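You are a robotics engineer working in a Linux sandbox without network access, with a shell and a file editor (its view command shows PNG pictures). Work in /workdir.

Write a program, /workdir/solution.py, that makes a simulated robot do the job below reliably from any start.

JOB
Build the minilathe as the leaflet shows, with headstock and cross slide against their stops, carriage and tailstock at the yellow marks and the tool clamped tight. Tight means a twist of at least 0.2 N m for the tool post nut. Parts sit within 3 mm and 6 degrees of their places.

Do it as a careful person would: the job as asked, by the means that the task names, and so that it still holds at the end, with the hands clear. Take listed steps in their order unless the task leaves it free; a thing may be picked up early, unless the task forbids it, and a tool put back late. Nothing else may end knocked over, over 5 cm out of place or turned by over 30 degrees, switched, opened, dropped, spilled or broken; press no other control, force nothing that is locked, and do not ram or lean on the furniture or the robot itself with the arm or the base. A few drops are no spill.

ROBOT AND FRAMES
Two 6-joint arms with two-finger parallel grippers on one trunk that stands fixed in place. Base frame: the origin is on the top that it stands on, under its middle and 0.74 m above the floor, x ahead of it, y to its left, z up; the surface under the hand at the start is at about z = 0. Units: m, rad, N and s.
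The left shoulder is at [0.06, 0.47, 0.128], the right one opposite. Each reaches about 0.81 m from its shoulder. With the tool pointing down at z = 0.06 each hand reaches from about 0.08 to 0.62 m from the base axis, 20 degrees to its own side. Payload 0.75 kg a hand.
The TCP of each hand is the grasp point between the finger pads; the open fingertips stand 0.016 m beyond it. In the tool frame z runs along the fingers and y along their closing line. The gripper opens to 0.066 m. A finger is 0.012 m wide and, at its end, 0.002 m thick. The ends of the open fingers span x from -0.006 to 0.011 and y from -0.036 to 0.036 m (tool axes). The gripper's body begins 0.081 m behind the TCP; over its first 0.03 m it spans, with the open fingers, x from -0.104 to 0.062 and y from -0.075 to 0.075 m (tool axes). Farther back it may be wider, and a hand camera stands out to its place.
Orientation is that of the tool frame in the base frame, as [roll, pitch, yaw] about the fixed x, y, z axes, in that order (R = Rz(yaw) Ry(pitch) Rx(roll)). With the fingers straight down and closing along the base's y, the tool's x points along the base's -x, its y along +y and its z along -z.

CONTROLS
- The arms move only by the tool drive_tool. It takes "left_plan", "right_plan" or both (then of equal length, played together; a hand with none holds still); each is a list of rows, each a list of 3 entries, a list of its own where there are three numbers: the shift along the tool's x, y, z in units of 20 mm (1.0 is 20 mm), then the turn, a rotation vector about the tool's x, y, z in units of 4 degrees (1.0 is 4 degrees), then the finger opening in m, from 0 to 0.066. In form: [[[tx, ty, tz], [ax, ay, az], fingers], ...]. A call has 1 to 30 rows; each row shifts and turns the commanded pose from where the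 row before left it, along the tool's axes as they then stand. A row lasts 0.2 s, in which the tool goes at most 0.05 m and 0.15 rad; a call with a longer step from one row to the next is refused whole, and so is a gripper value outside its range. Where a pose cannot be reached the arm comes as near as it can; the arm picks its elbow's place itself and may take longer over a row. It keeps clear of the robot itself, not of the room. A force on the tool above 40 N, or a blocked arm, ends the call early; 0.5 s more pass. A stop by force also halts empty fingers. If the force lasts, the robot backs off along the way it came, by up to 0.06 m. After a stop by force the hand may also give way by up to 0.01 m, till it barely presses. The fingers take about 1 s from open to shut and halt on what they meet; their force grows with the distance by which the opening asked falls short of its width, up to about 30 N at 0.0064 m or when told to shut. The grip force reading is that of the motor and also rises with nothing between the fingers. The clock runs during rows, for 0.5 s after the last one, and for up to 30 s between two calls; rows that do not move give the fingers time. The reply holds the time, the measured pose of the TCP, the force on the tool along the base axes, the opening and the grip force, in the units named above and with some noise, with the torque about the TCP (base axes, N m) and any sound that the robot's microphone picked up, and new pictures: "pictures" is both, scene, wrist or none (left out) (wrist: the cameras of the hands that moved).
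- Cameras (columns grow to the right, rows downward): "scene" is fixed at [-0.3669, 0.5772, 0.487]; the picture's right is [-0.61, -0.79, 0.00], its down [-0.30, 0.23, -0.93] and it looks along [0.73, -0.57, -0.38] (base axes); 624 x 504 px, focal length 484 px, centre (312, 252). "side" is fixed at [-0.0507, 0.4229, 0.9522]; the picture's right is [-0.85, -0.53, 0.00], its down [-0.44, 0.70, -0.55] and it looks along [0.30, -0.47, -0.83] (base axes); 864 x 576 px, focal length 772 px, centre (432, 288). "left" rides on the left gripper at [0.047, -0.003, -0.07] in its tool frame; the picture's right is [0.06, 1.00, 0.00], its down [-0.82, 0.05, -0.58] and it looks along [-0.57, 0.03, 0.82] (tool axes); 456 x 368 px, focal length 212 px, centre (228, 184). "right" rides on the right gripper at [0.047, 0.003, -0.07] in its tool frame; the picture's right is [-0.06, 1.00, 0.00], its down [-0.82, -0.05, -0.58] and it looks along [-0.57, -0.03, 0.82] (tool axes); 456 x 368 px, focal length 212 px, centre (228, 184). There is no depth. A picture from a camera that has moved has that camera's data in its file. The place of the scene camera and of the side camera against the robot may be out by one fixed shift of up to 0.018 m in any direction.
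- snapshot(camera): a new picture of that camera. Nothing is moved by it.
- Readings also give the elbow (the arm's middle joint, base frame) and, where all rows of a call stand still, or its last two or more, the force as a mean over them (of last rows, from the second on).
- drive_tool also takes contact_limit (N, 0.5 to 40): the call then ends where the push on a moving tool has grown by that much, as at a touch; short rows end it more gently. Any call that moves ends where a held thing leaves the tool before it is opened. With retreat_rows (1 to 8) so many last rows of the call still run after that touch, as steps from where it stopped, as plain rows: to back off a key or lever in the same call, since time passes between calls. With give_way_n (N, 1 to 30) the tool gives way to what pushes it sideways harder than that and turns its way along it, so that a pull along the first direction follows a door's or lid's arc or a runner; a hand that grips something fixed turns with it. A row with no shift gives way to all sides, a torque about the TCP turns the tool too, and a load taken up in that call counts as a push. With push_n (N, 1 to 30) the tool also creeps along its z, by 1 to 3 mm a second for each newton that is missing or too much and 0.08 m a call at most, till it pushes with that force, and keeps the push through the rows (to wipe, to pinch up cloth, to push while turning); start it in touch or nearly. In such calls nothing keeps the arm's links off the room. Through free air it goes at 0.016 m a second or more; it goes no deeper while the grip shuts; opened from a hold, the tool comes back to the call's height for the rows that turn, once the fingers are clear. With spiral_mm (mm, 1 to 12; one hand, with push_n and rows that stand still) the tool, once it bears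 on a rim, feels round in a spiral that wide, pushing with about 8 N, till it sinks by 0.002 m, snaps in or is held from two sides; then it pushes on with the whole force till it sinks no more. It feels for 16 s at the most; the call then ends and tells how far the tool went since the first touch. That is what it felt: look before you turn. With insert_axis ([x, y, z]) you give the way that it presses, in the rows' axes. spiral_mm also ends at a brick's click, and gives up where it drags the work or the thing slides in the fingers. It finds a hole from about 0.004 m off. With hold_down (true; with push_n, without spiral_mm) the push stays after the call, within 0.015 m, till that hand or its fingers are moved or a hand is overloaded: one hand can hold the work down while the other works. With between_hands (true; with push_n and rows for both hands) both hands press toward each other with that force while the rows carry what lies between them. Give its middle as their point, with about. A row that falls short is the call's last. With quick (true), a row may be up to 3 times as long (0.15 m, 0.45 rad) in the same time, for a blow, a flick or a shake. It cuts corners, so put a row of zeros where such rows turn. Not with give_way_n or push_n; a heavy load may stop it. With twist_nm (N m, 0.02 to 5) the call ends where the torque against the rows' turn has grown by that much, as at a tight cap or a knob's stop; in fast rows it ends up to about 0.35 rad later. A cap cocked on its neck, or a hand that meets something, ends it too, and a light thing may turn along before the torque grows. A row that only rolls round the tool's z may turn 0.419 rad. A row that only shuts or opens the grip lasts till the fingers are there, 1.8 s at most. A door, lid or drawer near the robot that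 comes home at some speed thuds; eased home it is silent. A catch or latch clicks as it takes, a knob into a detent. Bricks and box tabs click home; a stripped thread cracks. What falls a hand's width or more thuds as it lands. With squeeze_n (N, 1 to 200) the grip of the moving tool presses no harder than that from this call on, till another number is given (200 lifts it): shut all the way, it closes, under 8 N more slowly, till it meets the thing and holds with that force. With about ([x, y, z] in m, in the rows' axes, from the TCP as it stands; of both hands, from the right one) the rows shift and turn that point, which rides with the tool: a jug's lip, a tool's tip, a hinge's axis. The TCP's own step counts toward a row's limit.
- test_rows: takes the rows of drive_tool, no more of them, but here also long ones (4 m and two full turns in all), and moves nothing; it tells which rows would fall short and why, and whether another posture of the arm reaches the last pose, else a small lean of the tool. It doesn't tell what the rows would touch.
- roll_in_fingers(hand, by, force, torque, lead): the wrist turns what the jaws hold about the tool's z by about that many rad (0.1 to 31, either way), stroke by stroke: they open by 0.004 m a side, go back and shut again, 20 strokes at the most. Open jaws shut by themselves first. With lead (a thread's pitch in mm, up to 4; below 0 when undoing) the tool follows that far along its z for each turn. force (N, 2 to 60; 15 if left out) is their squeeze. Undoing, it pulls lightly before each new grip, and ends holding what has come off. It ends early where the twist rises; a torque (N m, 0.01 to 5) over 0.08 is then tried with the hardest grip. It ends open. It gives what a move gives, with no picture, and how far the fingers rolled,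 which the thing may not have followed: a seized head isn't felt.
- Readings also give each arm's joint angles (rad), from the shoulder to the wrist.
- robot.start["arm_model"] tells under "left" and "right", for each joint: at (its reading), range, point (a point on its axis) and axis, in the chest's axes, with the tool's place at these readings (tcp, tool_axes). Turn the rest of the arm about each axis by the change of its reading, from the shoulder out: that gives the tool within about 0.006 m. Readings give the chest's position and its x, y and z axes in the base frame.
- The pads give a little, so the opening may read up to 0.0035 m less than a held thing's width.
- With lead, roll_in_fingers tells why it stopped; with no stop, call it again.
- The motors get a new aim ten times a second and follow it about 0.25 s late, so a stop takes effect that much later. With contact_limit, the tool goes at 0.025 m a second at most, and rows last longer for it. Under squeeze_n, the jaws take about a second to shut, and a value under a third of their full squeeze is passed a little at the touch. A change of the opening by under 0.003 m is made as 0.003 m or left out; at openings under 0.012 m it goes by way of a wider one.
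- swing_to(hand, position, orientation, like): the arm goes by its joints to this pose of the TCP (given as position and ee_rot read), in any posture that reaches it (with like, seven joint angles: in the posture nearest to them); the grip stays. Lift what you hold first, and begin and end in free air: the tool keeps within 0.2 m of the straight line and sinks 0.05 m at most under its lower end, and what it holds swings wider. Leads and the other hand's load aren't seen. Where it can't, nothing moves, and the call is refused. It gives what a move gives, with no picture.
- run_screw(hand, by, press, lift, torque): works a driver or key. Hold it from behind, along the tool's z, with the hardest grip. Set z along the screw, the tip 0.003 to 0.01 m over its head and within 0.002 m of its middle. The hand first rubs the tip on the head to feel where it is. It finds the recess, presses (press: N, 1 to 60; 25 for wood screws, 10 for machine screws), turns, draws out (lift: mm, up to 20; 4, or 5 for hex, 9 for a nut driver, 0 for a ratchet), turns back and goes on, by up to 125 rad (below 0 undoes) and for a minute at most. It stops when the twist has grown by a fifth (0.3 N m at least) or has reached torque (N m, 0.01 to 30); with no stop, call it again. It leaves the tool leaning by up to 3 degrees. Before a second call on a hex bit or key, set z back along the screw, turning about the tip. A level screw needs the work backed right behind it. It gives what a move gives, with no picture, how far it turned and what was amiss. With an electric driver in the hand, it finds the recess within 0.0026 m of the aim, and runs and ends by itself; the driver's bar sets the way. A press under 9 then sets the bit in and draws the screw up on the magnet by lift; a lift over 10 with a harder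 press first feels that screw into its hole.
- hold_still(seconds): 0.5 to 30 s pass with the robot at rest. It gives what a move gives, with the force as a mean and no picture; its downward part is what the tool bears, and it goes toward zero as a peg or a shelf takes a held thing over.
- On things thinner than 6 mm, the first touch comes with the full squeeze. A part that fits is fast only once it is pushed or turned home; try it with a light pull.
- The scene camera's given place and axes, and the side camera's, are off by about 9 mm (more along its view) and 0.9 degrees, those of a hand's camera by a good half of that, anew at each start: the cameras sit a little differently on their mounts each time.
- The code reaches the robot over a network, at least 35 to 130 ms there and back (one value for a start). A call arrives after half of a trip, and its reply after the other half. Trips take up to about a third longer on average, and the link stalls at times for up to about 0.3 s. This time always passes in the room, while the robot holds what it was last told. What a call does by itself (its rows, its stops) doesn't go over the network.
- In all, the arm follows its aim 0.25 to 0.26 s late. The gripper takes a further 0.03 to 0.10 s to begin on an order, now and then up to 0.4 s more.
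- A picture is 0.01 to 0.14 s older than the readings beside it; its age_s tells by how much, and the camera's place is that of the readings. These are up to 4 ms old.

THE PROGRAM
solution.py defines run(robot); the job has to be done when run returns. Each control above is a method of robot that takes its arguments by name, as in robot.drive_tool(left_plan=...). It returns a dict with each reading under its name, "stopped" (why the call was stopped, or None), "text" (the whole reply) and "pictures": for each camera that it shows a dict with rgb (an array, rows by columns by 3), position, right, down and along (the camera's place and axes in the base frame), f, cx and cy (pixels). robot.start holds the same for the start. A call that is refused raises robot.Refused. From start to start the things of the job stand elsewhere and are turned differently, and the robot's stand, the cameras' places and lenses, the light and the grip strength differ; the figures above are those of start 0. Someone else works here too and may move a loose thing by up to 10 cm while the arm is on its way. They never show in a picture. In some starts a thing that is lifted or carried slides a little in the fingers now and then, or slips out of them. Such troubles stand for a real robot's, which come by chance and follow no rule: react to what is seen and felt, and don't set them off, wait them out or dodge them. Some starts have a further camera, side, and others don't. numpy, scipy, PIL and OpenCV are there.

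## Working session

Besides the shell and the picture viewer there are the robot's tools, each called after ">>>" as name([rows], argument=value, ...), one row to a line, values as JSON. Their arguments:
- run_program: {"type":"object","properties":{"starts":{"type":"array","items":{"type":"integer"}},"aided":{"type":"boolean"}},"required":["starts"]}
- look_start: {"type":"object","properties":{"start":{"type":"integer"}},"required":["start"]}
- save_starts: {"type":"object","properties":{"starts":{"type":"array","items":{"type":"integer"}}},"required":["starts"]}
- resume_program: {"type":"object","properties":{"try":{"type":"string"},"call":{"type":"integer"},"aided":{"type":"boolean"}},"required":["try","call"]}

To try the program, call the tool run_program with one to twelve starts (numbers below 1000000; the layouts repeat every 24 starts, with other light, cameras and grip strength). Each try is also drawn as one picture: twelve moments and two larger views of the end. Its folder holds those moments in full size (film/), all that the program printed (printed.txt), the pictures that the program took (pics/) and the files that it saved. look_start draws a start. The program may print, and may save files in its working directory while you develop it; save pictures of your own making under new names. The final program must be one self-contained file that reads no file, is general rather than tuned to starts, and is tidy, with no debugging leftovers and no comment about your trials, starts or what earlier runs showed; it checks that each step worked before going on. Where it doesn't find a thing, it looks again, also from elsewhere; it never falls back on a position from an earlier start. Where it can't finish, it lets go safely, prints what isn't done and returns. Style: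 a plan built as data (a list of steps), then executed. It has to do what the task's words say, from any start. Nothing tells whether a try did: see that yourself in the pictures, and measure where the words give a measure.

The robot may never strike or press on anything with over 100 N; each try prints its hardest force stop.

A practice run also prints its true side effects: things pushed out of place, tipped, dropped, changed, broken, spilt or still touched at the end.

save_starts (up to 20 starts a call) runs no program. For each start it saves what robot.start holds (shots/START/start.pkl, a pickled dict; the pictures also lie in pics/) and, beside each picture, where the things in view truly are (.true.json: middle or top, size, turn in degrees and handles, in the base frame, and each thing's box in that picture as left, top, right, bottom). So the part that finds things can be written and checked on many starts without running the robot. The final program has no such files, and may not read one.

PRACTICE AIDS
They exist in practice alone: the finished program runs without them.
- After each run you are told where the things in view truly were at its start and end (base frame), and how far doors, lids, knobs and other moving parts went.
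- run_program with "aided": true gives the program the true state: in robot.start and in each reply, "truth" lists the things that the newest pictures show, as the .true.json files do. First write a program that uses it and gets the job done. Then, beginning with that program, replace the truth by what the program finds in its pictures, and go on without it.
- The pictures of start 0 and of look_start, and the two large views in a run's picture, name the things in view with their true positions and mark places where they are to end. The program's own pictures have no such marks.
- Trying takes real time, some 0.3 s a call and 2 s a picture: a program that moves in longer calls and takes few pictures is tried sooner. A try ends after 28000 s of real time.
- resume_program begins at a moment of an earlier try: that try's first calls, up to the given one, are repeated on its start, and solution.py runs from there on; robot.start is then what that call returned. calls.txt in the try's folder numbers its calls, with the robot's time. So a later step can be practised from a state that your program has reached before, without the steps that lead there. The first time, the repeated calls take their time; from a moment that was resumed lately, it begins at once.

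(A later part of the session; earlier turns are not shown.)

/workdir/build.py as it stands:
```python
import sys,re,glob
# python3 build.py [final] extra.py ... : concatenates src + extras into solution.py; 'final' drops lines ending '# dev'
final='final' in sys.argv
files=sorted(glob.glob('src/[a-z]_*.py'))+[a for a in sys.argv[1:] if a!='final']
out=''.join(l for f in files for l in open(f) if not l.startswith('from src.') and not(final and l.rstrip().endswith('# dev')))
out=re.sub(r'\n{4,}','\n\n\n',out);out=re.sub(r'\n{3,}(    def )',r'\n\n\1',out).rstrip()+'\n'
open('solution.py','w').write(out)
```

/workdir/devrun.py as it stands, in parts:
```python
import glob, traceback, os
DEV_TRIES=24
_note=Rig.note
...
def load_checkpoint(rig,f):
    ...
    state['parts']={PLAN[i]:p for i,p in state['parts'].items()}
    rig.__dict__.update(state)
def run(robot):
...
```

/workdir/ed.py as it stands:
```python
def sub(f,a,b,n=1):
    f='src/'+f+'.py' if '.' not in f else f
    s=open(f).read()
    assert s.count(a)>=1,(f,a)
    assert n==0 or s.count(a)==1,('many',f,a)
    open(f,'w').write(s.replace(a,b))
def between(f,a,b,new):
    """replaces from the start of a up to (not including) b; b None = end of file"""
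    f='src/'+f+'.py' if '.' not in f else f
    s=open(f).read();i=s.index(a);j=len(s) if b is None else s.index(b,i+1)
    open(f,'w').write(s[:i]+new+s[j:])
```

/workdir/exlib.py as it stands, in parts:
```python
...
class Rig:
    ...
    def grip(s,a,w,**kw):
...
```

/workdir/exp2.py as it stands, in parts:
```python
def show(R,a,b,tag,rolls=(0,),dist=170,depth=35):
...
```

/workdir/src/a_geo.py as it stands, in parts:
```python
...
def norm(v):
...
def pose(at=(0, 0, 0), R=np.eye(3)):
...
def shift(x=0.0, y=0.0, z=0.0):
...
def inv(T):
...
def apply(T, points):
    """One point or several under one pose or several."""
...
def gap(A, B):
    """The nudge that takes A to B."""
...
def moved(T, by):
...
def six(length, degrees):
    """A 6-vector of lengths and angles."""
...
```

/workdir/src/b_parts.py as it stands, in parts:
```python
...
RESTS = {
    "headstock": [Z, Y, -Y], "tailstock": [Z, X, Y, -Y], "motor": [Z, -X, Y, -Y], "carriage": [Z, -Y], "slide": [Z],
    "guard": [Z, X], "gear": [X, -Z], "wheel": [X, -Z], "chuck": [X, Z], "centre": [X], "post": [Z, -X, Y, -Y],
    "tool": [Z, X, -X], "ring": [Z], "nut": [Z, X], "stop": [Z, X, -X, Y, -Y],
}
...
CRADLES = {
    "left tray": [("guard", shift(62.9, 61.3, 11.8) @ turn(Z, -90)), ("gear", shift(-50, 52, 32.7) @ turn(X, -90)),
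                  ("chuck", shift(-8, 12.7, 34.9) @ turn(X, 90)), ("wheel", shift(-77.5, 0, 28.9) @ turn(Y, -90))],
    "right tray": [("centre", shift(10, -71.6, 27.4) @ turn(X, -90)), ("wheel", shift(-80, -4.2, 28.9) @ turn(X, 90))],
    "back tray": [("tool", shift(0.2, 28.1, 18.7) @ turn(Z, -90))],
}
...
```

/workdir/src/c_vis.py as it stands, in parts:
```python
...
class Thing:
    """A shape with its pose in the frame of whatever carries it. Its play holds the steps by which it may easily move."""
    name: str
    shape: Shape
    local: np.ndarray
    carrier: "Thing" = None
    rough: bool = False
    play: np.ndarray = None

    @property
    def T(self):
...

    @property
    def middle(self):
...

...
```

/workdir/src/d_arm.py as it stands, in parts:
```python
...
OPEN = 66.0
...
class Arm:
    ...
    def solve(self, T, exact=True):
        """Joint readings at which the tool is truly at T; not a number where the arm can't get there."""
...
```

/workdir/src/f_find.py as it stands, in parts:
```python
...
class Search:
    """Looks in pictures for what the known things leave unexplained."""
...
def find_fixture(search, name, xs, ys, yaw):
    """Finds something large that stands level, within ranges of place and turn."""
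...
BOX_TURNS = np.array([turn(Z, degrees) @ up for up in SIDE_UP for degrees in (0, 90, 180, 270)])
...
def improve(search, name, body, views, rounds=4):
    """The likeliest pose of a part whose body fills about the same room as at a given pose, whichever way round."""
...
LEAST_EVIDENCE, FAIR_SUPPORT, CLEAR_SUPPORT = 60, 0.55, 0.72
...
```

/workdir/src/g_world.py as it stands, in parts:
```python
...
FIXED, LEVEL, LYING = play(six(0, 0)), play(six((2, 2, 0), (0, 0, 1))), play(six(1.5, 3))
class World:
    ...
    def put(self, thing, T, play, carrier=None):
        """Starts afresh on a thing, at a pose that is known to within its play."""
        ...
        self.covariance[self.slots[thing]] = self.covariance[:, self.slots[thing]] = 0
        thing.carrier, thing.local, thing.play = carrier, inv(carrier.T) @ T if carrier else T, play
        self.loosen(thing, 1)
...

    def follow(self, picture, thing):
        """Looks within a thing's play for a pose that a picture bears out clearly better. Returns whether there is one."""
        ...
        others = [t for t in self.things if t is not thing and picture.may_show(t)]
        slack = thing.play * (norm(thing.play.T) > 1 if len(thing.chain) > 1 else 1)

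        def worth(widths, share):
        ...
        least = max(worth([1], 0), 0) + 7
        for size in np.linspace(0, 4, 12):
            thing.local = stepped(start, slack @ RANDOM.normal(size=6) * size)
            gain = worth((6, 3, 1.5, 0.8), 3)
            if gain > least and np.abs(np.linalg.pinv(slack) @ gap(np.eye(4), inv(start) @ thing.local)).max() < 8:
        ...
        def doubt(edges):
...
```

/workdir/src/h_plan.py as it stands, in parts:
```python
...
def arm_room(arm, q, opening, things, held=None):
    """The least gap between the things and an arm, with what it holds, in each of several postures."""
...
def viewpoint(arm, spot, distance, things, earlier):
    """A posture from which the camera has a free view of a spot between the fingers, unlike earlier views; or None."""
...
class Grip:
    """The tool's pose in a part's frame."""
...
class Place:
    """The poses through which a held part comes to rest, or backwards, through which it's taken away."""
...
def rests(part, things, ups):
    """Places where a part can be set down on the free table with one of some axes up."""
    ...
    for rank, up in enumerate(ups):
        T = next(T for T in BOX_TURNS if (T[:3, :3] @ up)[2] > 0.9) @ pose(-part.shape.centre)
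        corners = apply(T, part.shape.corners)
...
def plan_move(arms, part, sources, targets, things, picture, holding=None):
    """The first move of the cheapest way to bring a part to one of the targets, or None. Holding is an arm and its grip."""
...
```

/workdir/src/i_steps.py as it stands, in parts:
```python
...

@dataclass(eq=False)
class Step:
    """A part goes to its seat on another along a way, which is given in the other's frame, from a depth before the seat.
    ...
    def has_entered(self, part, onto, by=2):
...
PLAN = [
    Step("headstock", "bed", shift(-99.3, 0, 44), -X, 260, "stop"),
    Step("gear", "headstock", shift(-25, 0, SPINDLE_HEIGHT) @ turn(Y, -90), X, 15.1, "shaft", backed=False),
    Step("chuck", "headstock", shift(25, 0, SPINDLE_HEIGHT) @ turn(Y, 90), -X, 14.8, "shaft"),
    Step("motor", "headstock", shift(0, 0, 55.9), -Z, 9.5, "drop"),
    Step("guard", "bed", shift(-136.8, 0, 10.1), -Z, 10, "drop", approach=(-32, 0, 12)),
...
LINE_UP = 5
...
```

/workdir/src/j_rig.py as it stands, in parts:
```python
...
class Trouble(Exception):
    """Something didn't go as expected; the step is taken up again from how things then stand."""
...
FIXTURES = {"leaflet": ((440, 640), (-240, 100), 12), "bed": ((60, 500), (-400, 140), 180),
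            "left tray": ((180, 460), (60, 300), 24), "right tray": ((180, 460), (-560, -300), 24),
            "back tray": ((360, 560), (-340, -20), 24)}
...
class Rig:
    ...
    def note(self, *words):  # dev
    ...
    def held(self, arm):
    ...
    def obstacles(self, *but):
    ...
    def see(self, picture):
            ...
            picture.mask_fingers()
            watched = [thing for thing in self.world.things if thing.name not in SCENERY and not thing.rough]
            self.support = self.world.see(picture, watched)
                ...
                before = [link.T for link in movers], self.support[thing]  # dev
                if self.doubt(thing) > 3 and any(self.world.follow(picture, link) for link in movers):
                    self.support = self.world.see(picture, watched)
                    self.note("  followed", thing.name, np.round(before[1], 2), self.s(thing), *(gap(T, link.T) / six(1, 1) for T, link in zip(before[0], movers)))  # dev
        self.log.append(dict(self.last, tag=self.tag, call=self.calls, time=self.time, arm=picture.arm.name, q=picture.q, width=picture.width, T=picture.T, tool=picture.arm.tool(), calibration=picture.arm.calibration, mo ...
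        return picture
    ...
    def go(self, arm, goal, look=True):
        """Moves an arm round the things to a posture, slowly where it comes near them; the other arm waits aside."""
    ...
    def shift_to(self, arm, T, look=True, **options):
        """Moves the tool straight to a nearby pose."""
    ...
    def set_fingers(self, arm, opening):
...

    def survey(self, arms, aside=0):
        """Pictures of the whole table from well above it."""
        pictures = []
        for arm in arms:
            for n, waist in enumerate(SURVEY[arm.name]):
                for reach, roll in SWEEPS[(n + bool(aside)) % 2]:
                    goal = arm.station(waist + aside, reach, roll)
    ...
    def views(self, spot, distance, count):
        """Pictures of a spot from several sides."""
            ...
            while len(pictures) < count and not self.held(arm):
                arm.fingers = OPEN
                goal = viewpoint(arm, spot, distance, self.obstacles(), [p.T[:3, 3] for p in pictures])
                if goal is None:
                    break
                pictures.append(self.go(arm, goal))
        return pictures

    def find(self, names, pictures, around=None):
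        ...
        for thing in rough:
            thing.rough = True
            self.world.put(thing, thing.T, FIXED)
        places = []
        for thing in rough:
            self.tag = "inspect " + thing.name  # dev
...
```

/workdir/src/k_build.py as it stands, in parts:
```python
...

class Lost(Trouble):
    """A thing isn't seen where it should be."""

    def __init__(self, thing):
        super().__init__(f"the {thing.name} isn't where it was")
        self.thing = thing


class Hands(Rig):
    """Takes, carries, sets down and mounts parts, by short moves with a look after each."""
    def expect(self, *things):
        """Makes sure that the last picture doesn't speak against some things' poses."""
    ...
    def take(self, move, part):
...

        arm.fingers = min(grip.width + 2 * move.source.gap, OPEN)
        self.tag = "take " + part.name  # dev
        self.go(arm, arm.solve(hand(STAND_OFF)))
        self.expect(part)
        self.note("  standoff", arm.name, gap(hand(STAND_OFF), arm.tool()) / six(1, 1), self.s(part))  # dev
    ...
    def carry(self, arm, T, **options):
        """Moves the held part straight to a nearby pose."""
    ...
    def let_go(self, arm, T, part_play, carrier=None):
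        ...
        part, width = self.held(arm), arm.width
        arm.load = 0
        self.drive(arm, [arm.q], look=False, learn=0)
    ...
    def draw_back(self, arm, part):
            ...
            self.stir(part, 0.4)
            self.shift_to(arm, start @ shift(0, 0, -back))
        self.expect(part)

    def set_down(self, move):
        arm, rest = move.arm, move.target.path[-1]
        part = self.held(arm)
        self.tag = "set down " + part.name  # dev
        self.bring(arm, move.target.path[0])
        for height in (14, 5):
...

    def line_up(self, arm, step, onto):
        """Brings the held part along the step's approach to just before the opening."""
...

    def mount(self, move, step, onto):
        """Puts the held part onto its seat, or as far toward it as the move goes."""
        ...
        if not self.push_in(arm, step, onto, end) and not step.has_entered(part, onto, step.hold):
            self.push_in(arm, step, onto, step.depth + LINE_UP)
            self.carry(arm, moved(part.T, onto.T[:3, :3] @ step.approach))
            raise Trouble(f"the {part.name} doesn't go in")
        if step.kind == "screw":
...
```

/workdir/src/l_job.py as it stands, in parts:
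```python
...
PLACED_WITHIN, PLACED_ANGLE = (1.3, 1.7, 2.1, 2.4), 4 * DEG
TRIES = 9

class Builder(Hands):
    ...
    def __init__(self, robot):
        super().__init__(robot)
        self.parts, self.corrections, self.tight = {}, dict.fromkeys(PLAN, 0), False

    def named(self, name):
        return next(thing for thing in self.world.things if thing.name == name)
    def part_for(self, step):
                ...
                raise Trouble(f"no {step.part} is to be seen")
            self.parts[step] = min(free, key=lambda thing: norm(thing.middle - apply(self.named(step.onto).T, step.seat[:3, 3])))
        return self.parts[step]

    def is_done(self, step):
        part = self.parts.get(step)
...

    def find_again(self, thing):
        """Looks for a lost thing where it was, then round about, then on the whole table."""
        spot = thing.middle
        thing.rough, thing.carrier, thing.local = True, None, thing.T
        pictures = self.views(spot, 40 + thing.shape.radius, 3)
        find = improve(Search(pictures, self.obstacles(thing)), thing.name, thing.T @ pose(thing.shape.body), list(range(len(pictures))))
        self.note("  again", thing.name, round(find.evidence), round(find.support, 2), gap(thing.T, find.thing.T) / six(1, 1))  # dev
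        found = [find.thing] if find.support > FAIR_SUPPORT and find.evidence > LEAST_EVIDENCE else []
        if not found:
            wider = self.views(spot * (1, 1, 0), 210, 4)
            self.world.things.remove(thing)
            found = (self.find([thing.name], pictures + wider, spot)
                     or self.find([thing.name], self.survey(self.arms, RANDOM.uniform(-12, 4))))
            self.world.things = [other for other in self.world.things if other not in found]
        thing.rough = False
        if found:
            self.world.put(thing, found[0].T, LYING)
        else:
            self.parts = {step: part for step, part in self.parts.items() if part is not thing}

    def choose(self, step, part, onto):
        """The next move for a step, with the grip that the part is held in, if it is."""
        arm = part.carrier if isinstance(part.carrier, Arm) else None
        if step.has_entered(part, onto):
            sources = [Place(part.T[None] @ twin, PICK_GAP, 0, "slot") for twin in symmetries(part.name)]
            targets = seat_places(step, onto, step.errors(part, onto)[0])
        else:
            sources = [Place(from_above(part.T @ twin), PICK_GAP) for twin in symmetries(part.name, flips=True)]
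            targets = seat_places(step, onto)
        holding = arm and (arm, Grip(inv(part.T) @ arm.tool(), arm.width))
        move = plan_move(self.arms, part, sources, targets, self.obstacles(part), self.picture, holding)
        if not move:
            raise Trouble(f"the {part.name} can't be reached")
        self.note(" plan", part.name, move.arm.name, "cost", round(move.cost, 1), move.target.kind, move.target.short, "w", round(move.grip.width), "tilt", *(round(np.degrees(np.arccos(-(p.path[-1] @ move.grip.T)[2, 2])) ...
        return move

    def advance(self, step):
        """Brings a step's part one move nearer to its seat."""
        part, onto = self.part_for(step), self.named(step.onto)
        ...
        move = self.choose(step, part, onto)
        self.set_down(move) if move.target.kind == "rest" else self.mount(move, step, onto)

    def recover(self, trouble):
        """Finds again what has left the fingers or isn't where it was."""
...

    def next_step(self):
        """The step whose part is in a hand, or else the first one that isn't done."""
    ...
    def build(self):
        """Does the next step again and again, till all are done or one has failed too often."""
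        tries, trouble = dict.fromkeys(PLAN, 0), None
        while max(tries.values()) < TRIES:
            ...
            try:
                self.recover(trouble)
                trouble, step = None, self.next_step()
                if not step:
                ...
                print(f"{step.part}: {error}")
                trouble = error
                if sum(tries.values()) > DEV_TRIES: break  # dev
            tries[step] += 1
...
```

```bash
cd /workdir
cp -r src old/src7 && python3 - <<'E'
from ed import *
sub('c_vis','''    play: np.ndarray = None
''','''    play: np.ndarray = None
    missed: float = 0
''')
sub('c_vis','''    """A shape with its pose in the frame of whatever carries it. Its play holds the steps by which it may easily move."""''',
'''    """A shape with its pose in the frame of whatever carries it.

    Its play holds the steps by which it may easily move. Missed counts the edge marks that pictures have lately failed to show.
    """''')
sub('g_world','''thing.carrier, thing.local, thing.play = carrier, inv(carrier.T) @ T if carrier else T, play''',
'''thing.carrier, thing.local, thing.play, thing.missed = carrier, inv(carrier.T) @ T if carrier else T, play, 0''')
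sub('g_world','def follow(self, picture, thing):','def follow(self, picture, thing, reach=1):')
sub('g_world','slack = thing.play * (norm','slack = reach * thing.play * (norm')
sub('g_world','np.linspace(0, 4, 12)','np.linspace(0, 4, 12 * reach)')
sub('g_world','gain = worth((6, 3, 1.5, 0.8), 3)','gain = worth((6, 3, 1.5, 0.8), 3 / np.sqrt(reach))')
sub('j_rig','''                if self.doubt(thing) > 3 and any(''','''                if self.doubt(thing) > 3 and thing.name not in CRADLES and any(''')
sub('j_rig','''        self.log.append(dict(self.last''','''            for thing in self.support:
                thing.missed = max(thing.missed + self.doubt(thing, 0.25 if thing.name in CRADLES else 0.4), 0)
        self.log.append(dict(self.last''')
sub('j_rig','''    def survey(self, arms, aside=0):''','''    def get_clear(self, arm):
        """Takes an empty hand just far enough away that nothing is between its fingers or beside them."""
        tool = arm.tool()
        tools = np.r_[tool @ pose(np.outer((20, 40, 70, 100), -Z)), moved(tool, np.outer((40, 80, 140), Z))]
        postures = np.array([q for q in (arm.q, *arm.solve(tools), arm.parked) if np.isfinite(q[0])])
        gaps = np.min([arm_room(arm, postures, opening, self.obstacles()) for opening in np.linspace(0, OPEN, 5)], 0)
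        first = np.minimum(gaps, 7).argmax()
        if first:
            self.go(arm, postures[first])

    def open_to(self, arm, opening):
        """Sets the fingers of an empty hand, in free air."""
        if abs(min(opening, OPEN) - arm.fingers) > 1:
            self.get_clear(arm)
            self.set_fingers(arm, opening)

    def survey(self, arms, aside=0):''')
sub('j_rig','''        for arm in arms:
            for n, waist''','''        for arm in arms:
            self.open_to(arm, OPEN)
            for n, waist''')
sub('j_rig','''                arm.fingers = OPEN
                goal = viewpoint(arm, spot, distance, self.obstacles(), [p.T[:3, 3] for p in pictures])
                if goal is None:
                    break
''','''                goal = viewpoint(arm, spot, distance, self.obstacles(), [p.T[:3, 3] for p in pictures])
                if goal is None:
                    break
                self.open_to(arm, OPEN)
''')
sub('k_build','''        arm.fingers = min(grip.width + 2 * move.source.gap, OPEN)
        self.tag = "take " + part.name  # dev
''','''        self.tag = "take " + part.name  # dev
        self.open_to(arm, grip.width + 2 * move.source.gap)
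''')
sub('k_build','''            self.shift_to(arm, start @ shift(0, 0, -back))
        self.expect(part)
''','''            self.shift_to(arm, start @ shift(0, 0, -back))
        self.expect(part)
        self.get_clear(arm)
''')
between('k_build','class Lost(Trouble):','class Hands','''class Lost(Trouble):
    """A thing isn't seen where it should be."""

    def __init__(self, thing):
        super().__init__(f"the {thing.name} isn't where it was")
        thing.missed = np.inf


''')
sub('k_build','''    def set_down(self, move):
        arm, rest = move.arm, move.target.path[-1]
        part = self.held(arm)
        self.tag = "set down " + part.name  # dev
        self.bring(arm, move.target.path[0])''','''    def set_down(self, arm, place):
        part, rest = self.held(arm), place.path[-1]
        self.tag = "set down " + part.name  # dev
        self.bring(arm, place.path[0])''')
sub('k_build','''    def line_up(self''','''    def put_away(self, arm):
        """Sets the held part down wherever it will lie, as it's held."""
        part = self.held(arm)
        things = self.obstacles(part)
        for ups in (RESTS[part.name], [X, Y, Z, -X, -Y, -Z], [part.T[2, :3]]):
            move = plan_move(self.arms, part, [Place(part.T[None], 0, kind="slot")], rests(part, things, ups), things, self.picture, self.hold(arm))
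            if move:
                return self.set_down(arm, move.target)
        raise Trouble(f"there's no place for the {part.name}")

    def hold(self, arm):
        """An arm with the grip that it holds its part in."""
        return arm, Grip(inv(self.held(arm).T) @ arm.tool(), arm.width)

    def line_up(self''')
sub('h_plan','''        T = next(T for T in BOX_TURNS if (T[:3, :3] @ up)[2] > 0.9) @ pose(-part.shape.centre)''',
'''        T = pose(R=Rotation.align_vectors(Z, up)[0].as_matrix()) @ pose(-part.shape.centre)''')
between('l_job','    def find_again(self, thing):','    def choose(','''    def find_again(self, thing):
        """Looks for a lost thing where it was, then round about, then on the whole table."""
        spot, riders = thing.middle, [other for other in self.world.things if thing in other.chain]
        self.tag = "find " + thing.name  # dev
        for rider in riders:
            rider.rough = True
        if thing.name in FIXTURES:
            search = Search(self.survey(self.arms), self.obstacles(*riders))
            found = [find_fixture(search, thing.name, *(spot[:2, None] + (-140, 140)), 180).thing]
        else:
            pictures = self.views(spot, 40 + thing.shape.radius, 3)
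            search = Search(pictures, self.obstacles(*riders))
            find = improve(search, thing.name, thing.T @ pose(thing.shape.body), list(range(len(pictures))))
            self.note("  again", thing.name, round(find.evidence), round(find.support, 2), gap(thing.T, find.thing.T) / six(1, 1))  # dev
            found = [find.thing] if find.support > FAIR_SUPPORT and find.evidence > LEAST_EVIDENCE else []
        if not found:
            wider = self.views(spot * (1, 1, 0), 210, 4)
            self.forget(*riders)
            found = self.find([thing.name], pictures + wider, spot)
        for rider in riders:
            rider.rough, rider.missed = False, 0
        if found:
            self.world.things = [other for other in self.world.things if other not in found]
            self.settle(thing, found[0].T)

    def forget(self, *things):
        self.world.things = [thing for thing in self.world.things if thing not in things]
        self.parts = {step: part for step, part in self.parts.items() if part not in things}

    def settle(self, thing, T):
        """Enters a thing that has been found, as mounted if it's seen to be."""
        self.world.put(thing, T, LEVEL if thing.name in FIXTURES else LYING)
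        for step, onto in product(PLAN, self.world.things):
            if (step.part, step.onto) == (thing.name, onto.name) and step.has_entered(thing, onto):
                self.world.put(thing, T, step.play, onto)
                self.parts[step] = thing

''')
sub('l_job','''        holding = arm and (arm, Grip(inv(part.T) @ arm.tool(), arm.width))
        move = plan_move(self.arms, part, sources, targets, self.obstacles(part), self.picture, holding)
        if not move:
''','''        move = plan_move(self.arms, part, sources, targets, self.obstacles(part), self.picture, arm and self.hold(arm))
        if not move:
            if arm:
                self.free_hand(arm)
''')
sub('l_job','self.set_down(move) if','self.set_down(move.arm, move.target) if')
between('l_job','    def recover(self, trouble):','    def next_step','''    def free_hand(self, arm):
        """Lets go of the held part where it will stay: in its opening if it's far enough in, or else on the table."""
        part = self.held(arm)
        step = next(step for step in self.parts if self.parts[step] is part)
        onto = self.named(step.onto)
        if step.has_entered(part, onto, step.hold):
            self.let_go(arm, part.T, step.play, onto)
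        else:
            if step.has_entered(part, onto, -LINE_UP):
                self.withdraw(arm, step, onto)
            self.put_away(arm)

    def recover(self):
        """Finds again whatever has slipped in the fingers or out of them, or isn't where it was."""
        for arm in filter(self.held, self.arms):
            part = self.held(arm)
            self.set_fingers(arm, 0)
            if arm.width < 3:
                self.note("  DROPPED", part.name, part.middle)  # dev
                arm.load, part.rough = 0, False
                self.world.put(part, moved(part.T, -(part.middle[2] - 15) * Z), LYING)
                part.missed = np.inf
            elif part.missed > MISSED and not self.world.follow(self.picture, part, 3):
                part.rough = True
                self.free_hand(arm)
                part.rough, part.missed = False, np.inf
            elif any(thing.missed == np.inf for thing in self.obstacles()):
                self.free_hand(arm)
        while not any(map(self.held, self.arms)):
            lost = [thing for thing in self.world.things if thing.missed > MISSED]
            if not lost:
                break
            self.note("  MISSED", [(t.name, round(t.missed, 0)) for t in lost])  # dev
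            self.find_again(min(lost, key=lambda thing: len(thing.chain)))

''')
sub('l_job','''        tries, trouble = dict.fromkeys(PLAN, 0), None''','''        tries = dict.fromkeys(PLAN, 0)''')
sub('l_job','''                self.recover(trouble)
                trouble, step = None, self.next_step()''','''                self.recover()
                step = self.next_step()''')
sub('l_job','''                trouble = error
                if sum(tries.values()) > DEV_TRIES: break  # dev''','''                self.troubles += 1 + 3 * ("to be seen" in str(error))  # dev
                if self.troubles > DEV_TRIES: break  # dev''')
sub('l_job','''dict.fromkeys(PLAN, 0), False
''','''dict.fromkeys(PLAN, 0), False
        self.troubles = 0  # dev
''')
sub('l_job','TRIES = 9','TRIES, MISSED = 9, 20')
sub('l_job','''            self.parts[step] = min(free, key=lambda thing: norm(thing.middle - apply(self.named(step.onto).T, step.seat[:3, 3])))
''','''            self.parts[step] = min(free, key=lambda thing: norm(thing.middle - apply(self.named(step.onto).T, step.seat[:3, 3])))
            if step.has_entered(self.parts[step], self.named(step.onto)):
                self.settle(self.parts[step], self.parts[step].T)
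''')
sub('k_build','''            self.push_in(arm, step, onto, step.depth + LINE_UP)
            self.carry(arm, moved(part.T, onto.T[:3, :3] @ step.approach))
''','''            self.withdraw(arm, step, onto)
''')
sub('k_build','''    def mount(self''','''    def withdraw(self, arm, step, onto):
        """Takes the held part back out into free air."""
        self.push_in(arm, step, onto, step.depth + LINE_UP)
        self.carry(arm, moved(self.held(arm).T, onto.T[:3, :3] @ step.approach))

    def mount(self''')
sub('devrun.py','DEV_TRIES=24','DEV_TRIES=9')
E
python3 build.py devrun.py && python3 -c "import solution" && cat resume.txt
```

```text
/workdir/runs/020_start0/ck325.pkl
```

```bash
cd /workdir && python3 - <<'E'
from ed import *
sub('c_vis','''    rough: bool = False
''','')
sub('c_vis','''Missed counts the edge marks that pictures have lately failed to show.
''','''Missed counts the edge marks that pictures have lately failed
    to show; it's LOST while the pose is no more than a guess.
''')
sub('c_vis','''@dataclass(eq=False)
class Thing:''','''LOST = np.inf


@dataclass(eq=False)
class Thing:''')
sub('j_rig','and not thing.rough]','and thing.missed < LOST]')
sub('j_rig','''            thing.rough = True
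            self.world.put(thing, thing.T, FIXED)
''','''            self.world.put(thing, thing.T, FIXED)
            thing.missed = LOST
''')
sub('k_build','thing.missed = np.inf','thing.missed = LOST')
sub('l_job','rider.rough = True','rider.missed = LOST')
sub('l_job','rider.rough, rider.missed = False, 0','rider.missed = 0')
sub('l_job','arm.load, part.rough = 0, False','arm.load = 0')
sub('l_job','''                part.missed = np.inf
''','''                part.missed = LOST
''')
sub('l_job','''                part.rough = True
                self.free_hand(arm)
                part.rough, part.missed = False, np.inf
            elif any(thing.missed == np.inf for''','''                part.missed = LOST
                self.free_hand(arm)
                part.missed = LOST
            elif any(thing.missed == LOST for''')
sub('devrun.py',"    rig.__dict__.update(state)","    rig.__dict__.update(state); rig.troubles=0")
E
grep -n "rough" src/*.py | grep -v roughness | cut -c1-140; python3 build.py devrun.py && python3 -c "import solution"
```

```text
src/a_geo.py:3:Lengths are millimetres and poses are 4 x 4 matrices throughout; only the calls to the robot use metres.
src/d_arm.py:124:        """The aims that take the joints through postures against their friction, pushing with a point of the tool."""
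src/d_arm.py:132:        """Rows that lead the commanded pose through joint aims, and the aim that each row ends at."""
src/f_find.py:184:        """A thing fitted to its edges from a rough pose, with the evidence for it."""
src/f_find.py:283:    """The best pose of a roughly placed thing, and of each named part that looks like it."""
src/f_find.py:299:    """Goes through the spots till each named part has been seen clearly. Returns the finds at each place."""
src/h_plan.py:142:    """The poses through which a held part comes to rest, or backwards, through which it's taken away."""
src/h_plan.py:196:def rough_costs(arms, places, choices):
src/h_plan.py:222:    """What a place costs beyond the rough cost: for tight room and strain along the hand's way, and for a poor view."""
src/h_plan.py:267:    costs, checked, best = rough_costs(arms, places, choices), set(), None
src/h_plan.py:276:            rough = rough_costs(arms, more, choices)
src/h_plan.py:277:            useful = np.flatnonzero(np.isfinite(rough).any(1))
src/h_plan.py:278:            places, costs = places + [more[row] for row in useful], np.r_[costs, rough[useful]]
src/j_rig.py:44:        """Takes an arm through postures, a row or more to each. Returns the picture at the end, if asked to look."""
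src/j_rig.py:216:        self.note("rough", [[(f.thing.name, round(f.evidence), round(float(f.support), 2)) for f in finds] for finds in pla
src/j_rig.py:218:        rough = sorted((max(finds).thing for finds in places), key=lambda thing: (thing.middle[1] < 0, thing.middle[1]))
src/j_rig.py:219:        backing = {thing: [pictures[n] for n in search.views_of(thing.middle, 3)] for thing in rough}
src/j_rig.py:221:        for thing in rough:
src/j_rig.py:225:        for thing in rough:
src/j_rig.py:234:        self.world.things = [thing for thing in self.world.things if thing not in rough]
src/k_build.py:90:        self.note("  brought", gap(T, part.T) / six(1, 1), self.s(part), "slip", gap(before, part.local) / six(1, 1))  # d
src/l_job.py:12:    """Works through the plan, each time from how things are seen to stand."""
```

>>> resume_program(try="020_start0", call=325)

```text
start 0: the program ran to its end; ended at 1199 s after 143 calls; force stops 0; side effects: none; picture: runs/022_start0/film.png
truly, at the start (base frame, m): lathe bed middle [0.332, -0.104, 0.026], turned -90.0 degrees; headstock middle [0.367, -0.346, 0.05], turned 64.0 degrees; spindle gear middle [0.271, 0.255, 0.033], turned -86.0 degrees; motor unit middle [0.431, 0.109, 0.032], turned -88.0 degrees; gear guard middle [0.384, 0.25, 0.078], turned -93.0 degrees; lathe chuck middle [0.31, 0.191, 0.035], turned -100.0 degrees; carriage middle [0.223, -0.362, 0.029], turned -155.0 degrees; cross slide middle [0.146, 0.173, 0.028], turned -95.0 degrees; tool post middle [0.162, -0.07, 0.006], turned 40.0 degrees; turning tool middle [0.473, -0.154, 0.023], turned -91.0 degrees; clamp ring middle [0.48, -0.065, 0.016], turned -146.0 degrees; tailstock middle [0.42, -0.492, 0.046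], turned -89.0 degrees; tail centre middle [0.349, -0.477, 0.028], turned 91.0 degrees; end stop middle [0.321, -0.572, 0.021], turned -117.0 degrees; handwheel middle [0.233, 0.197, 0.029], turned -93.0 degrees; handwheel middle [0.259, -0.445, 0.029], turned -94.0 degrees
truly, at the end (base frame, m): lathe bed middle [0.332, -0.104, 0.026], turned -90.0 degrees; headstock middle [0.332, -0.006, 0.071], turned -90.0 degrees; motor unit middle [0.332, 0.002, 0.12], turned -90.0 degrees; gear guard middle [0.332, 0.032, 0.075], turned -91.0 degrees; lathe chuck middle [0.332, -0.046, 0.081], turned 0.0 degrees; carriage middle [0.332, -0.115, 0.049], turned -88.0 degrees; cross slide middle [0.307, -0.116, 0.074], turned -88.0 degrees; tool post middle [0.303, -0.116, 0.076], turned -88.0 degrees; turning tool middle [0.299, -0.107, 0.078], turned -87.0 degrees; clamp ring middle [0.303, -0.116, 0.086], turned -67.0 degrees; tailstock middle [0.42, -0.492, 0.046], turned -89.0 degrees; tail centre middle [0.349, -0.477, 0.028], turned 91.0 degrees; end stop middle [0.321, -0.572, 0.021], turned -117.0 degrees; handwheel middle [0.233, 0.197, 0.03], turned -93.0 degrees; handwheel middle [0.259, -0.445, 0.029], turned -96.0 degrees; tool post nut middle [0.303, -0.116, 0.102], turned 103.0 degrees
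3 screw 0 w 25 tilt 1 0
  1179 c459 p96     push -2.6 -> 4.9 [-0.17 -0.15  0.  ] 0.4 1 bias [-0.07 -0.06  0.  ] onto [ 0.09 -0.66 -0.09] 0.84/55 0.97/34
  1182 c460 p97     push -2.5 -> 5.4 [-0.06 -0.04  0.  ] 0.5 2 bias [-0.06 -0.05  0.  ] onto [-1.   -1.72  0.18] 0.83/55 0.97/34
  1184 c461 p98     push -2.0 -> 5.4 [ 0.08 -0.03 -0.  ] 0.3 3 bias [-0.01 -0.04  0.  ] onto [-0.29 -1.95  0.57] 0.81/54 0.95/33
  1187 c462 p99     push -2.0 -> 5.3 [-0.01 -0.11  0.  ] 0.2 4 bias [-0.01 -0.07  0.  ] onto [-0.09 -1.97  0.91] 0.80/55 0.97/29
  1188 c463 p100     push -9.6 -> 6.3 [ 0.22 -0.59 -0.  ] 1.4 1 bias [ 0.09 -0.24 -0.  ] onto [-0.51 -1.54  0.2 ] 0.79/55 0.97/31
  1191 c464 p101     push -8.6 -> 5.8 [ 0.25 -0.38 -0.  ] 0.9 2 bias [ 0.15 -0.29 -0.  ] onto [-0.63 -2.2   0.42] 0.87/55 0.96/32
  1194 c465 p102     push -9.1 -> 6.0 [ 0.23 -0.43 -0.01] 0.9 3 bias [ 0.18 -0.35 -0.  ] onto [-0.98 -3.04  0.6 ] 0.83/53 0.97/33
  1196 c466 p103     push -8.9 -> 5.3 [ 0.05 -0.17 -0.  ] 0.7 4 bias [ 0.13 -0.28 -0.  ] onto [-1.02 -3.69  1.18] 0.84/53 0.98/33
  1198 c467 p103 STOP stopped in row 5 (right hand): the held thing left the tool; the commanded pose is now the measured one ht_grasp_force: 23.7
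right_joint angles: [0.92, 0.286, 0.0, 1.456, 0.082, 1.449, -1.894]
right_elbow: [0.146, -0.357, 0.3988]
right joints allow a turn about the tool's z of: [4.887, -1.047]
chest position: [-0.0001, 0.0001, 0.1279]
chest axes: [[1.0, 0.0, 0.0], [0.0, 1.0, 0.0], [0.0, 0.0, 1.0]]
stopped in row 5 (right hand): the held thing left the tool; the commanded pose is now the measured one
nut: the right arm stopped short
  1199 c468 p103   DROPPED nut [ 308.2  -112.81  134.21]
  1199 c468 p103   MISSED [('nut', inf)]
Traceback (most recent call last):
  File "solution.py", line 2361, in run
    left=rig.build()
  File "solution.py", line 2317, in build
    self.recover()
    ~~~~~~~~~~~~^^
  File "solution.py", line 2304, in recover
    self.find_again(min(lost, key=lambda thing: len(thing.chain)))
    ~~~~~~~~~~~~~~~^^^^^^^^^^^^^^^^^^^^^^^^^^^^^^^^^^^^^^^^^^^^^^^
  File "solution.py", line 2212, in find_again
    search = Search(pictures, self.obstacles(*riders))
  File "solution.py", line 935, in __init__
    self.explained = LOOKS[[MATERIAL["table"], MATERIAL["unknown"]]].max(0)[self.kinds]
                     ~~~~~~~~~~~~~~~~~~~~~~~~~~~~~~~~~~~~~~~~~~~~~~~~~~~~~~^^^^^^^^^^^^
IndexError: arrays used as indices must be of integer (or boolean) type
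  1199 c468 p103 cpu 56.260422966
```

```bash
cd /workdir && cut -c1-190 runs/022_start0/printed.txt | head -120 | grep -v "^right\|^chest"
```

```text
   795 c325 p0 STEP headstock
   805 c328 p1   inspected headstock 1.5 [0.25 0.   0.53] 0.5 2.0 [0.12 0.   0.13] 0.3 0.96/162
   805 c328 p1  plan headstock right cost 20.8 stop 0 w 45 tilt 15 15
   815 c331 p2   standoff right [-0.16 -0.4   0.88 -0.12  0.3  -0.39] 0.00/0
   824 c338 p8   gripped [ 1.21  0.23 -1.2  -0.12  0.16 -0.04] 0.00/0 width 45.7 45.4
   824 c338 p8  plan headstock right cost 9.9 stop 0 w 46 tilt 15 15
   825 c339 p9     push 2.5 -> 0.3 [0.55 0.   0.2 ] 0.2 0 bias [0.22 0.   0.32] onto [0.01 0.18 0.  ] 0.00/0 0.00/0
   832 c344 p12   released 0.7 [0.2  0.   0.23] 0.5 0.00/0
   832 c344 p12 STEP tool
   832 c344 p12  plan tool right cost 7.3 drop 0 w 8 tilt 15 15
   843 c347 p13   standoff right [ 1.64 -0.49 -0.11 -0.12  1.05 -0.35] 0.68/83
   851 c354 p19   gripped [ 0.56  0.01 -1.24 -0.04  0.09  0.05] 0.72/103 width 7.0 7.6
   854 c356 p21   lifted [-0.21  0.61  0.33  0.32 -0.5   0.16] 0.93/82 trim [ 0.04 -0.11  0.22 -0.09 -0.31  0.14]
   854 c356 p21  plan tool right cost 4.8 drop 0 w 7 tilt 16 15
   857 c357 p22   brought [-0.78  0.86  0.81  0.06 -0.41  0.54] 0.94/65 slip [ 0.12  0.02 -0.15  0.35  0.23 -0.1 ]
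   859 c358 p23     line 15.7 [-0.71 -0.05 -0.01] 0.2 0.94/79 0.90/150
   860 c359 p24     line 5.7 [ 0.06 -0.33  0.  ] 0.4 0.76/79 0.72/195
   861 c360 p25     line 1.2 [-0.54 -0.47 -0.  ] 0.5 0.69/78 0.76/184
   863 c361 p26     line 3.2 [ 0.14  0.63 -0.  ] 0.3 0.73/79 0.86/140
   864 c362 p27     push 4.7 -> 4.6 [ 0.29  0.64 -0.  ] 0.5 0 bias [0. 0. 0.] onto [ 0.05  0.27 -0.12] 0.69/79 0.83/143
   865 c363 p28     push 1.5 -> 4.8 [0.36 0.59 0.  ] 0.5 1 bias [-0.13 -0.1  -0.  ] onto [ 0.07  0.27 -0.22] 0.72/79 0.84/141
   868 c364 p29     push 2.5 -> 4.9 [ 0.53  0.64 -0.  ] 0.6 2 bias [-0.13 -0.1  -0.  ] onto [ 0.13  0.5  -0.24] 0.70/80 0.85/144
   870 c365 p30     push 2.5 -> 0.4 [-1.07 -1.    0.  ] 0.3 0 bias [-0.5  -0.46 -0.  ] onto [ 0.11  0.26 -0.03] 0.72/80 0.90/147
   876 c369 p32   released -1.0 [-0.55 -0.66 -0.  ] 0.6 0.89/81
   876 c369 p32 STEP ring
   876 c369 p32  plan ring right cost 9.5 drop 0 w 32 tilt 16 15
   883 c371 p33   standoff right [ 2.    0.16 -0.99  0.21 -0.15 -0.03] 0.98/56
   890 c378 p39   gripped [ 0.13  0.1   0.72  0.08  0.22 -0.08] 0.97/82 width 31.0 31.8
   893 c380 p41   lifted [-1.17  2.25  2.77 -0.12  1.23  0.01] 0.86/65 trim [ 0.07 -0.12  0.02  0.05 -0.06  0.05]
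   893 c380 p41  plan ring right cost 2.7 drop 0 w 31 tilt 14 18
   904 c382 p42   brought [ 0.16  1.54  1.09 -0.98  0.06 -0.09] 0.91/76 slip [ 0.02  0.21 -0.04 -0.96 -0.02  0.06]
   906 c383 p43     line 17.1 [ 0.73 -0.43  0.  ] 0.7 0.95/74 0.89/26
   907 c384 p44     line 5.8 [-0.31 -0.79  0.  ] 0.2 0.94/69 0.90/28
   908 c385 p45     line 1.4 [ 0.22  0.42 -0.  ] 0.2 0.94/69 0.97/25
   910 c386 p46     push 2.9 -> 13.9 [ 0.19 -0.53  0.  ] 0.1 0 bias [ 0.08 -0.21  0.  ] onto [ 0.11 -0.11  0.16] 0.96/69 0.94/32
   911 c387 p47     push 8.6 -> 5.5 [ 0.09 -0.62  0.  ] 0.1 0 bias [ 0.08 -0.38  0.  ] onto [ 0.01 -0.43  0.06] 0.87/58 0.85/55
   912 c388 p48     push 6.3 -> 1.0 [ 0.16 -0.49  0.  ] 0.1 0 bias [ 0.11 -0.42  0.  ] onto [ 0.19 -0.54 -0.17] 0.95/57 0.87/51
   913 c389 p49     push 1.8 -> 0.9 [ 0.28 -0.4   0.  ] 0.0 1 bias [ 0.18 -0.41  0.  ] onto [ 0.26 -0.45 -0.35] 0.90/62 0.85/53
   918 c393 p51   released 0.2 [ 0.18 -0.3   0.  ] 0.1 0.96/53
   918 c393 p51 STEP nut
   918 c393 p51  plan nut right cost 7.0 screw 0 w 25 tilt 2 1
   932 c396 p52   standoff right [ 0.56 -0.83 -0.3   0.16  0.51 -0.02] 0.94/65
   938 c401 p56   gripped [ 0.31 -0.78  0.19  0.19  0.01  0.41] 0.73/82 width 24.8 25.4
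   940 c403 p58   lifted [-1.61 -0.31 -1.05  1.14  0.71  0.15] 0.94/53 trim [ 0.03 -0.12  0.21  0.09 -0.2  -0.08]
   940 c403 p58  plan nut right cost 3.9 screw 0 w 25 tilt 3 2
   944 c404 p59   brought [ 0.1  -0.04  0.55  0.05  0.29  0.01] 0.94/53 slip [ 0.    0.08  0.39 -0.47  0.07  0.04]
   946 c405 p60     line 17.0 [-0.25  0.4  -0.  ] 0.3 0.93/55 0.88/47
   948 c406 p61     line 4.4 [-0.23  0.47 -0.  ] 0.2 0.93/53 0.94/37
   949 c407 p62     line 3.2 [-0.34  0.37 -0.  ] 0.2 0.93/53 0.94/36
   950 c408 p63     push 4.7 -> 8.2 [ 0.53  0.2  -0.01] 0.4 0 bias [0. 0. 0.] onto [ 0.09 -0.08 -0.06] 0.90/53 0.94/31
   951 c409 p64     push 0.8 -> 7.6 [-0.24  0.42 -0.  ] 0.2 0 bias [-0.09  0.17 -0.  ] onto [ 0.08 -0.06 -0.18] 0.92/53 0.97/33
  1003 c410 p64   roll {'stopped': 'the grip shut on nothing', 'time': 1003.4, 'fingers rolled': 4.538, 'strokes': 2} osition: [0.3074, -0.1112, 0.0983]
fingers rolled: 4.538
strokes: 2
stopped: the grip shut on nothing
  1016 c412 p66   released 4.9 [ 0.11  0.15 -0.  ] 0.1 0.88/72
  1016 c412 p66 STEP carriage
  1040 c417 p68   inspected carriage -3.8 [-0.14 -0.   -0.44] 0.6 -4.4 [0.68 0.   0.12] 2.0 0.86/63
  1040 c417 p68  plan carriage right cost 15.8 mark 0 w 44 tilt 30 30
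  1054 c421 p69   standoff right [-1.12  1.9  -3.55 -0.41 -0.09  0.49] 0.88/84
  1062 c426 p73   gripped [ 0.68 -0.23  0.54  0.05  0.16  0.01] 0.91/72 width 43.7 43.7
  1062 c426 p73  plan carriage right cost 7.1 mark 0 w 44 tilt 30 30
  1063 c427 p74     push -4.2 -> -1.7 [-0.63 -0.    0.28] 0.5 0 bias [-0.25 -0.    0.35] onto [-0.06  0.06  0.  ] 0.95/56 0.95/315
  1064 c428 p75     push -1.7 -> -1.6 [-0.67 -0.01  0.23] 0.5 1 bias [-0.42 -0.    0.3 ] onto [-0.06  0.05  0.  ] 0.94/58 0.95/320
  1067 c429 p76     push -1.6 -> 0.2 [-0.39 -0.    0.25] 0.4 0 bias [-0.41 -0.    0.28] onto [-0.09  0.14  0.  ] 0.95/58 0.95/332
  1072 c433 p78   released -0.1 [-0.31 -0.    0.25] 0.7 0.88/82
  1072 c433 p78 STEP nut
  1072 c433 p78  plan nut right cost 7.1 screw 0 w 25 tilt 2 0
  1080 c435 p79   standoff right [-0.63  0.11  0.54  0.57  0.27  0.1 ] 0.93/60
  1087 c440 p83   gripped [-0.15  0.49 -0.21 -0.09 -0.17 -0.03] 0.90/77 width 24.2 25.4
  1087 c440 p83  plan nut right cost 4.2 screw 0 w 24 tilt 2 0
  1088 c441 p84     push -2.1 -> 5.6 [-0.41  0.05  0.  ] 1.2 1 bias [-0.16  0.02  0.  ] onto [-0.25  0.1  -0.05] 0.87/51 0.93/32
  1091 c442 p85     push -1.8 -> 6.0 [-0.19  0.1   0.  ] 0.6 2 bias [-0.17  0.05  0.  ] onto [ 0.24  0.71 -0.15] 0.89/50 0.95/33
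  1094 c443 p86     push -1.4 -> 6.0 [0.03 0.07 0.  ] 0.3 3 bias [-0.09  0.06  0.  ] onto [ 0.7   1.55 -0.43] 0.89/50 0.96/34
  1144 c444 p86   roll {'stopped': 'the grip shut on nothing', 'time': 1144.3, 'fingers rolled': 3.665, 'strokes': 2} sition: [0.3079, -0.1139, 0.098]
fingers rolled: 3.665
strokes: 2
stopped: the grip shut on nothing
  1148 c446 p88   released 3.8 [ 0.2   0.05 -0.  ] 0.2 0.91/73
  1148 c446 p88 STEP nut
  1160 c451 p90   inspected nut 3.8 [ 0.2   0.05 -0.  ] 0.2 5.1 [-0.13 -0.01  0.  ] 0.2 0.94/55
  1160 c451 p90  plan nut right cost 7.1 screw 0 w 25 tilt 1 0
  1171 c453 p91   standoff right [ 0.25  0.08 -2.43 -0.37  0.03 -0.2 ] 0.95/63
  1178 c458 p95   gripped [-0.54  0.15  0.22 -0.01 -0.21 -0.04] 0.88/86 width 24.6 25.4
  1178 c458 p95  plan nut right cost 6.3 screw 0 w 25 tilt 1 0
  1179 c459 p96     push -2.6 -> 4.9 [-0.17 -0.15  0.  ] 0.4 1 bias [-0.07 -0.06  0.  ] onto [ 0.09 -0.66 -0.09] 0.84/55 0.97/34
  1182 c460 p97     push -2.5 -> 5.4 [-0.06 -0.04  0.  ] 0.5 2 bias [-0.06 -0.05  0.  ] onto [-1.   -1.72  0.18] 0.83/55 0.97/34
  1184 c461 p98     push -2.0 -> 5.4 [ 0.08 -0.03 -0.  ] 0.3 3 bias [-0.01 -0.04  0.  ] onto [-0.29 -1.95  0.57] 0.81/54 0.95/33
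  1187 c462 p99     push -2.0 -> 5.3 [-0.01 -0.11  0.  ] 0.2 4 bias [-0.01 -0.07  0.  ] onto [-0.09 -1.97  0.91] 0.80/55 0.97/29
  1188 c463 p100     push -9.6 -> 6.3 [ 0.22 -0.59 -0.  ] 1.4 1 bias [ 0.09 -0.24 -0.  ] onto [-0.51 -1.54  0.2 ] 0.79/55 0.97/31
  1191 c464 p101     push -8.6 -> 5.8 [ 0.25 -0.38 -0.  ] 0.9 2 bias [ 0.15 -0.29 -0.  ] onto [-0.63 -2.2   0.42] 0.87/55 0.96/32
  1194 c465 p102     push -9.1 -> 6.0 [ 0.23 -0.43 -0.01] 0.9 3 bias [ 0.18 -0.35 -0.  ] onto [-0.98 -3.04  0.6 ] 0.83/53 0.97/33
  1196 c466 p103     push -8.9 -> 5.3 [ 0.05 -0.17 -0.  ] 0.7 4 bias [ 0.13 -0.28 -0.  ] onto [-1.02 -3.69  1.18] 0.84/53 0.98/33
  1198 c467 p103 STOP stopped in row 5 (right hand): the held thing left the tool; the commanded pose is now the measured one ht_grasp_force: 23.7
stopped in row 5 (right hand): the held thing left the tool; the commanded pose is now the measured one
```

```bash
cd /workdir && OMP_NUM_THREADS=1 python3 lv.py 022_start0 62 64 65 66 83 86 87 89 90 -c 3 -S 2.8 -z 2 -y 150; sed -n '408,412p' runs/022_start0/calls.txt; grep -n -B1 -A6 "roll {" runs/022_start0/printed.txt | cut -c1-400 | head -30
```

```text
408 950.0 s drive_tool
409 951.3 s drive_tool
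410 1003.4 s roll_in_fingers
411 1005.1 s drive_tool
412 1016.4 s drive_tool
51-   951 c409 p64     push 0.8 -> 7.6 [-0.24  0.42 -0.  ] 0.2 0 bias [-0.09  0.17 -0.  ] onto [ 0.08 -0.06 -0.18] 0.92/53 0.97/33
52:  1003 c410 p64   roll {'stopped': 'the grip shut on nothing', 'time': 1003.4, 'fingers rolled': 4.538, 'strokes': 2} osition: [0.3074, -0.1112, 0.0983]
53-right_ee_rot: [-3.121, 0.0, 2.948]
54-right_force: [1.2, 1.3, 3.8]
55-right_mean force: [1.57, 1.71, 4.27]
56-right_moment: [-0.16, 0.11, 0.16]
57-right_gripper_width: 0.0317
58-right_grasp_force: 16.9
--
84-  1094 c443 p86     push -1.4 -> 6.0 [0.03 0.07 0.  ] 0.3 3 bias [-0.09  0.06  0.  ] onto [ 0.7   1.55 -0.43] 0.89/50 0.96/34
85:  1144 c444 p86   roll {'stopped': 'the grip shut on nothing', 'time': 1144.3, 'fingers rolled': 3.665, 'strokes': 2} sition: [0.3079, -0.1139, 0.098]
86-right_ee_rot: [3.115, -0.056, 3.078]
87-right_force: [0.2, -0.9, 3.5]
88-right_mean force: [0.08, -0.13, 3.76]
89-right_moment: [0.0, -0.06, -0.01]
90-right_gripper_width: 0.0318
91-right_grasp_force: 16.9
```

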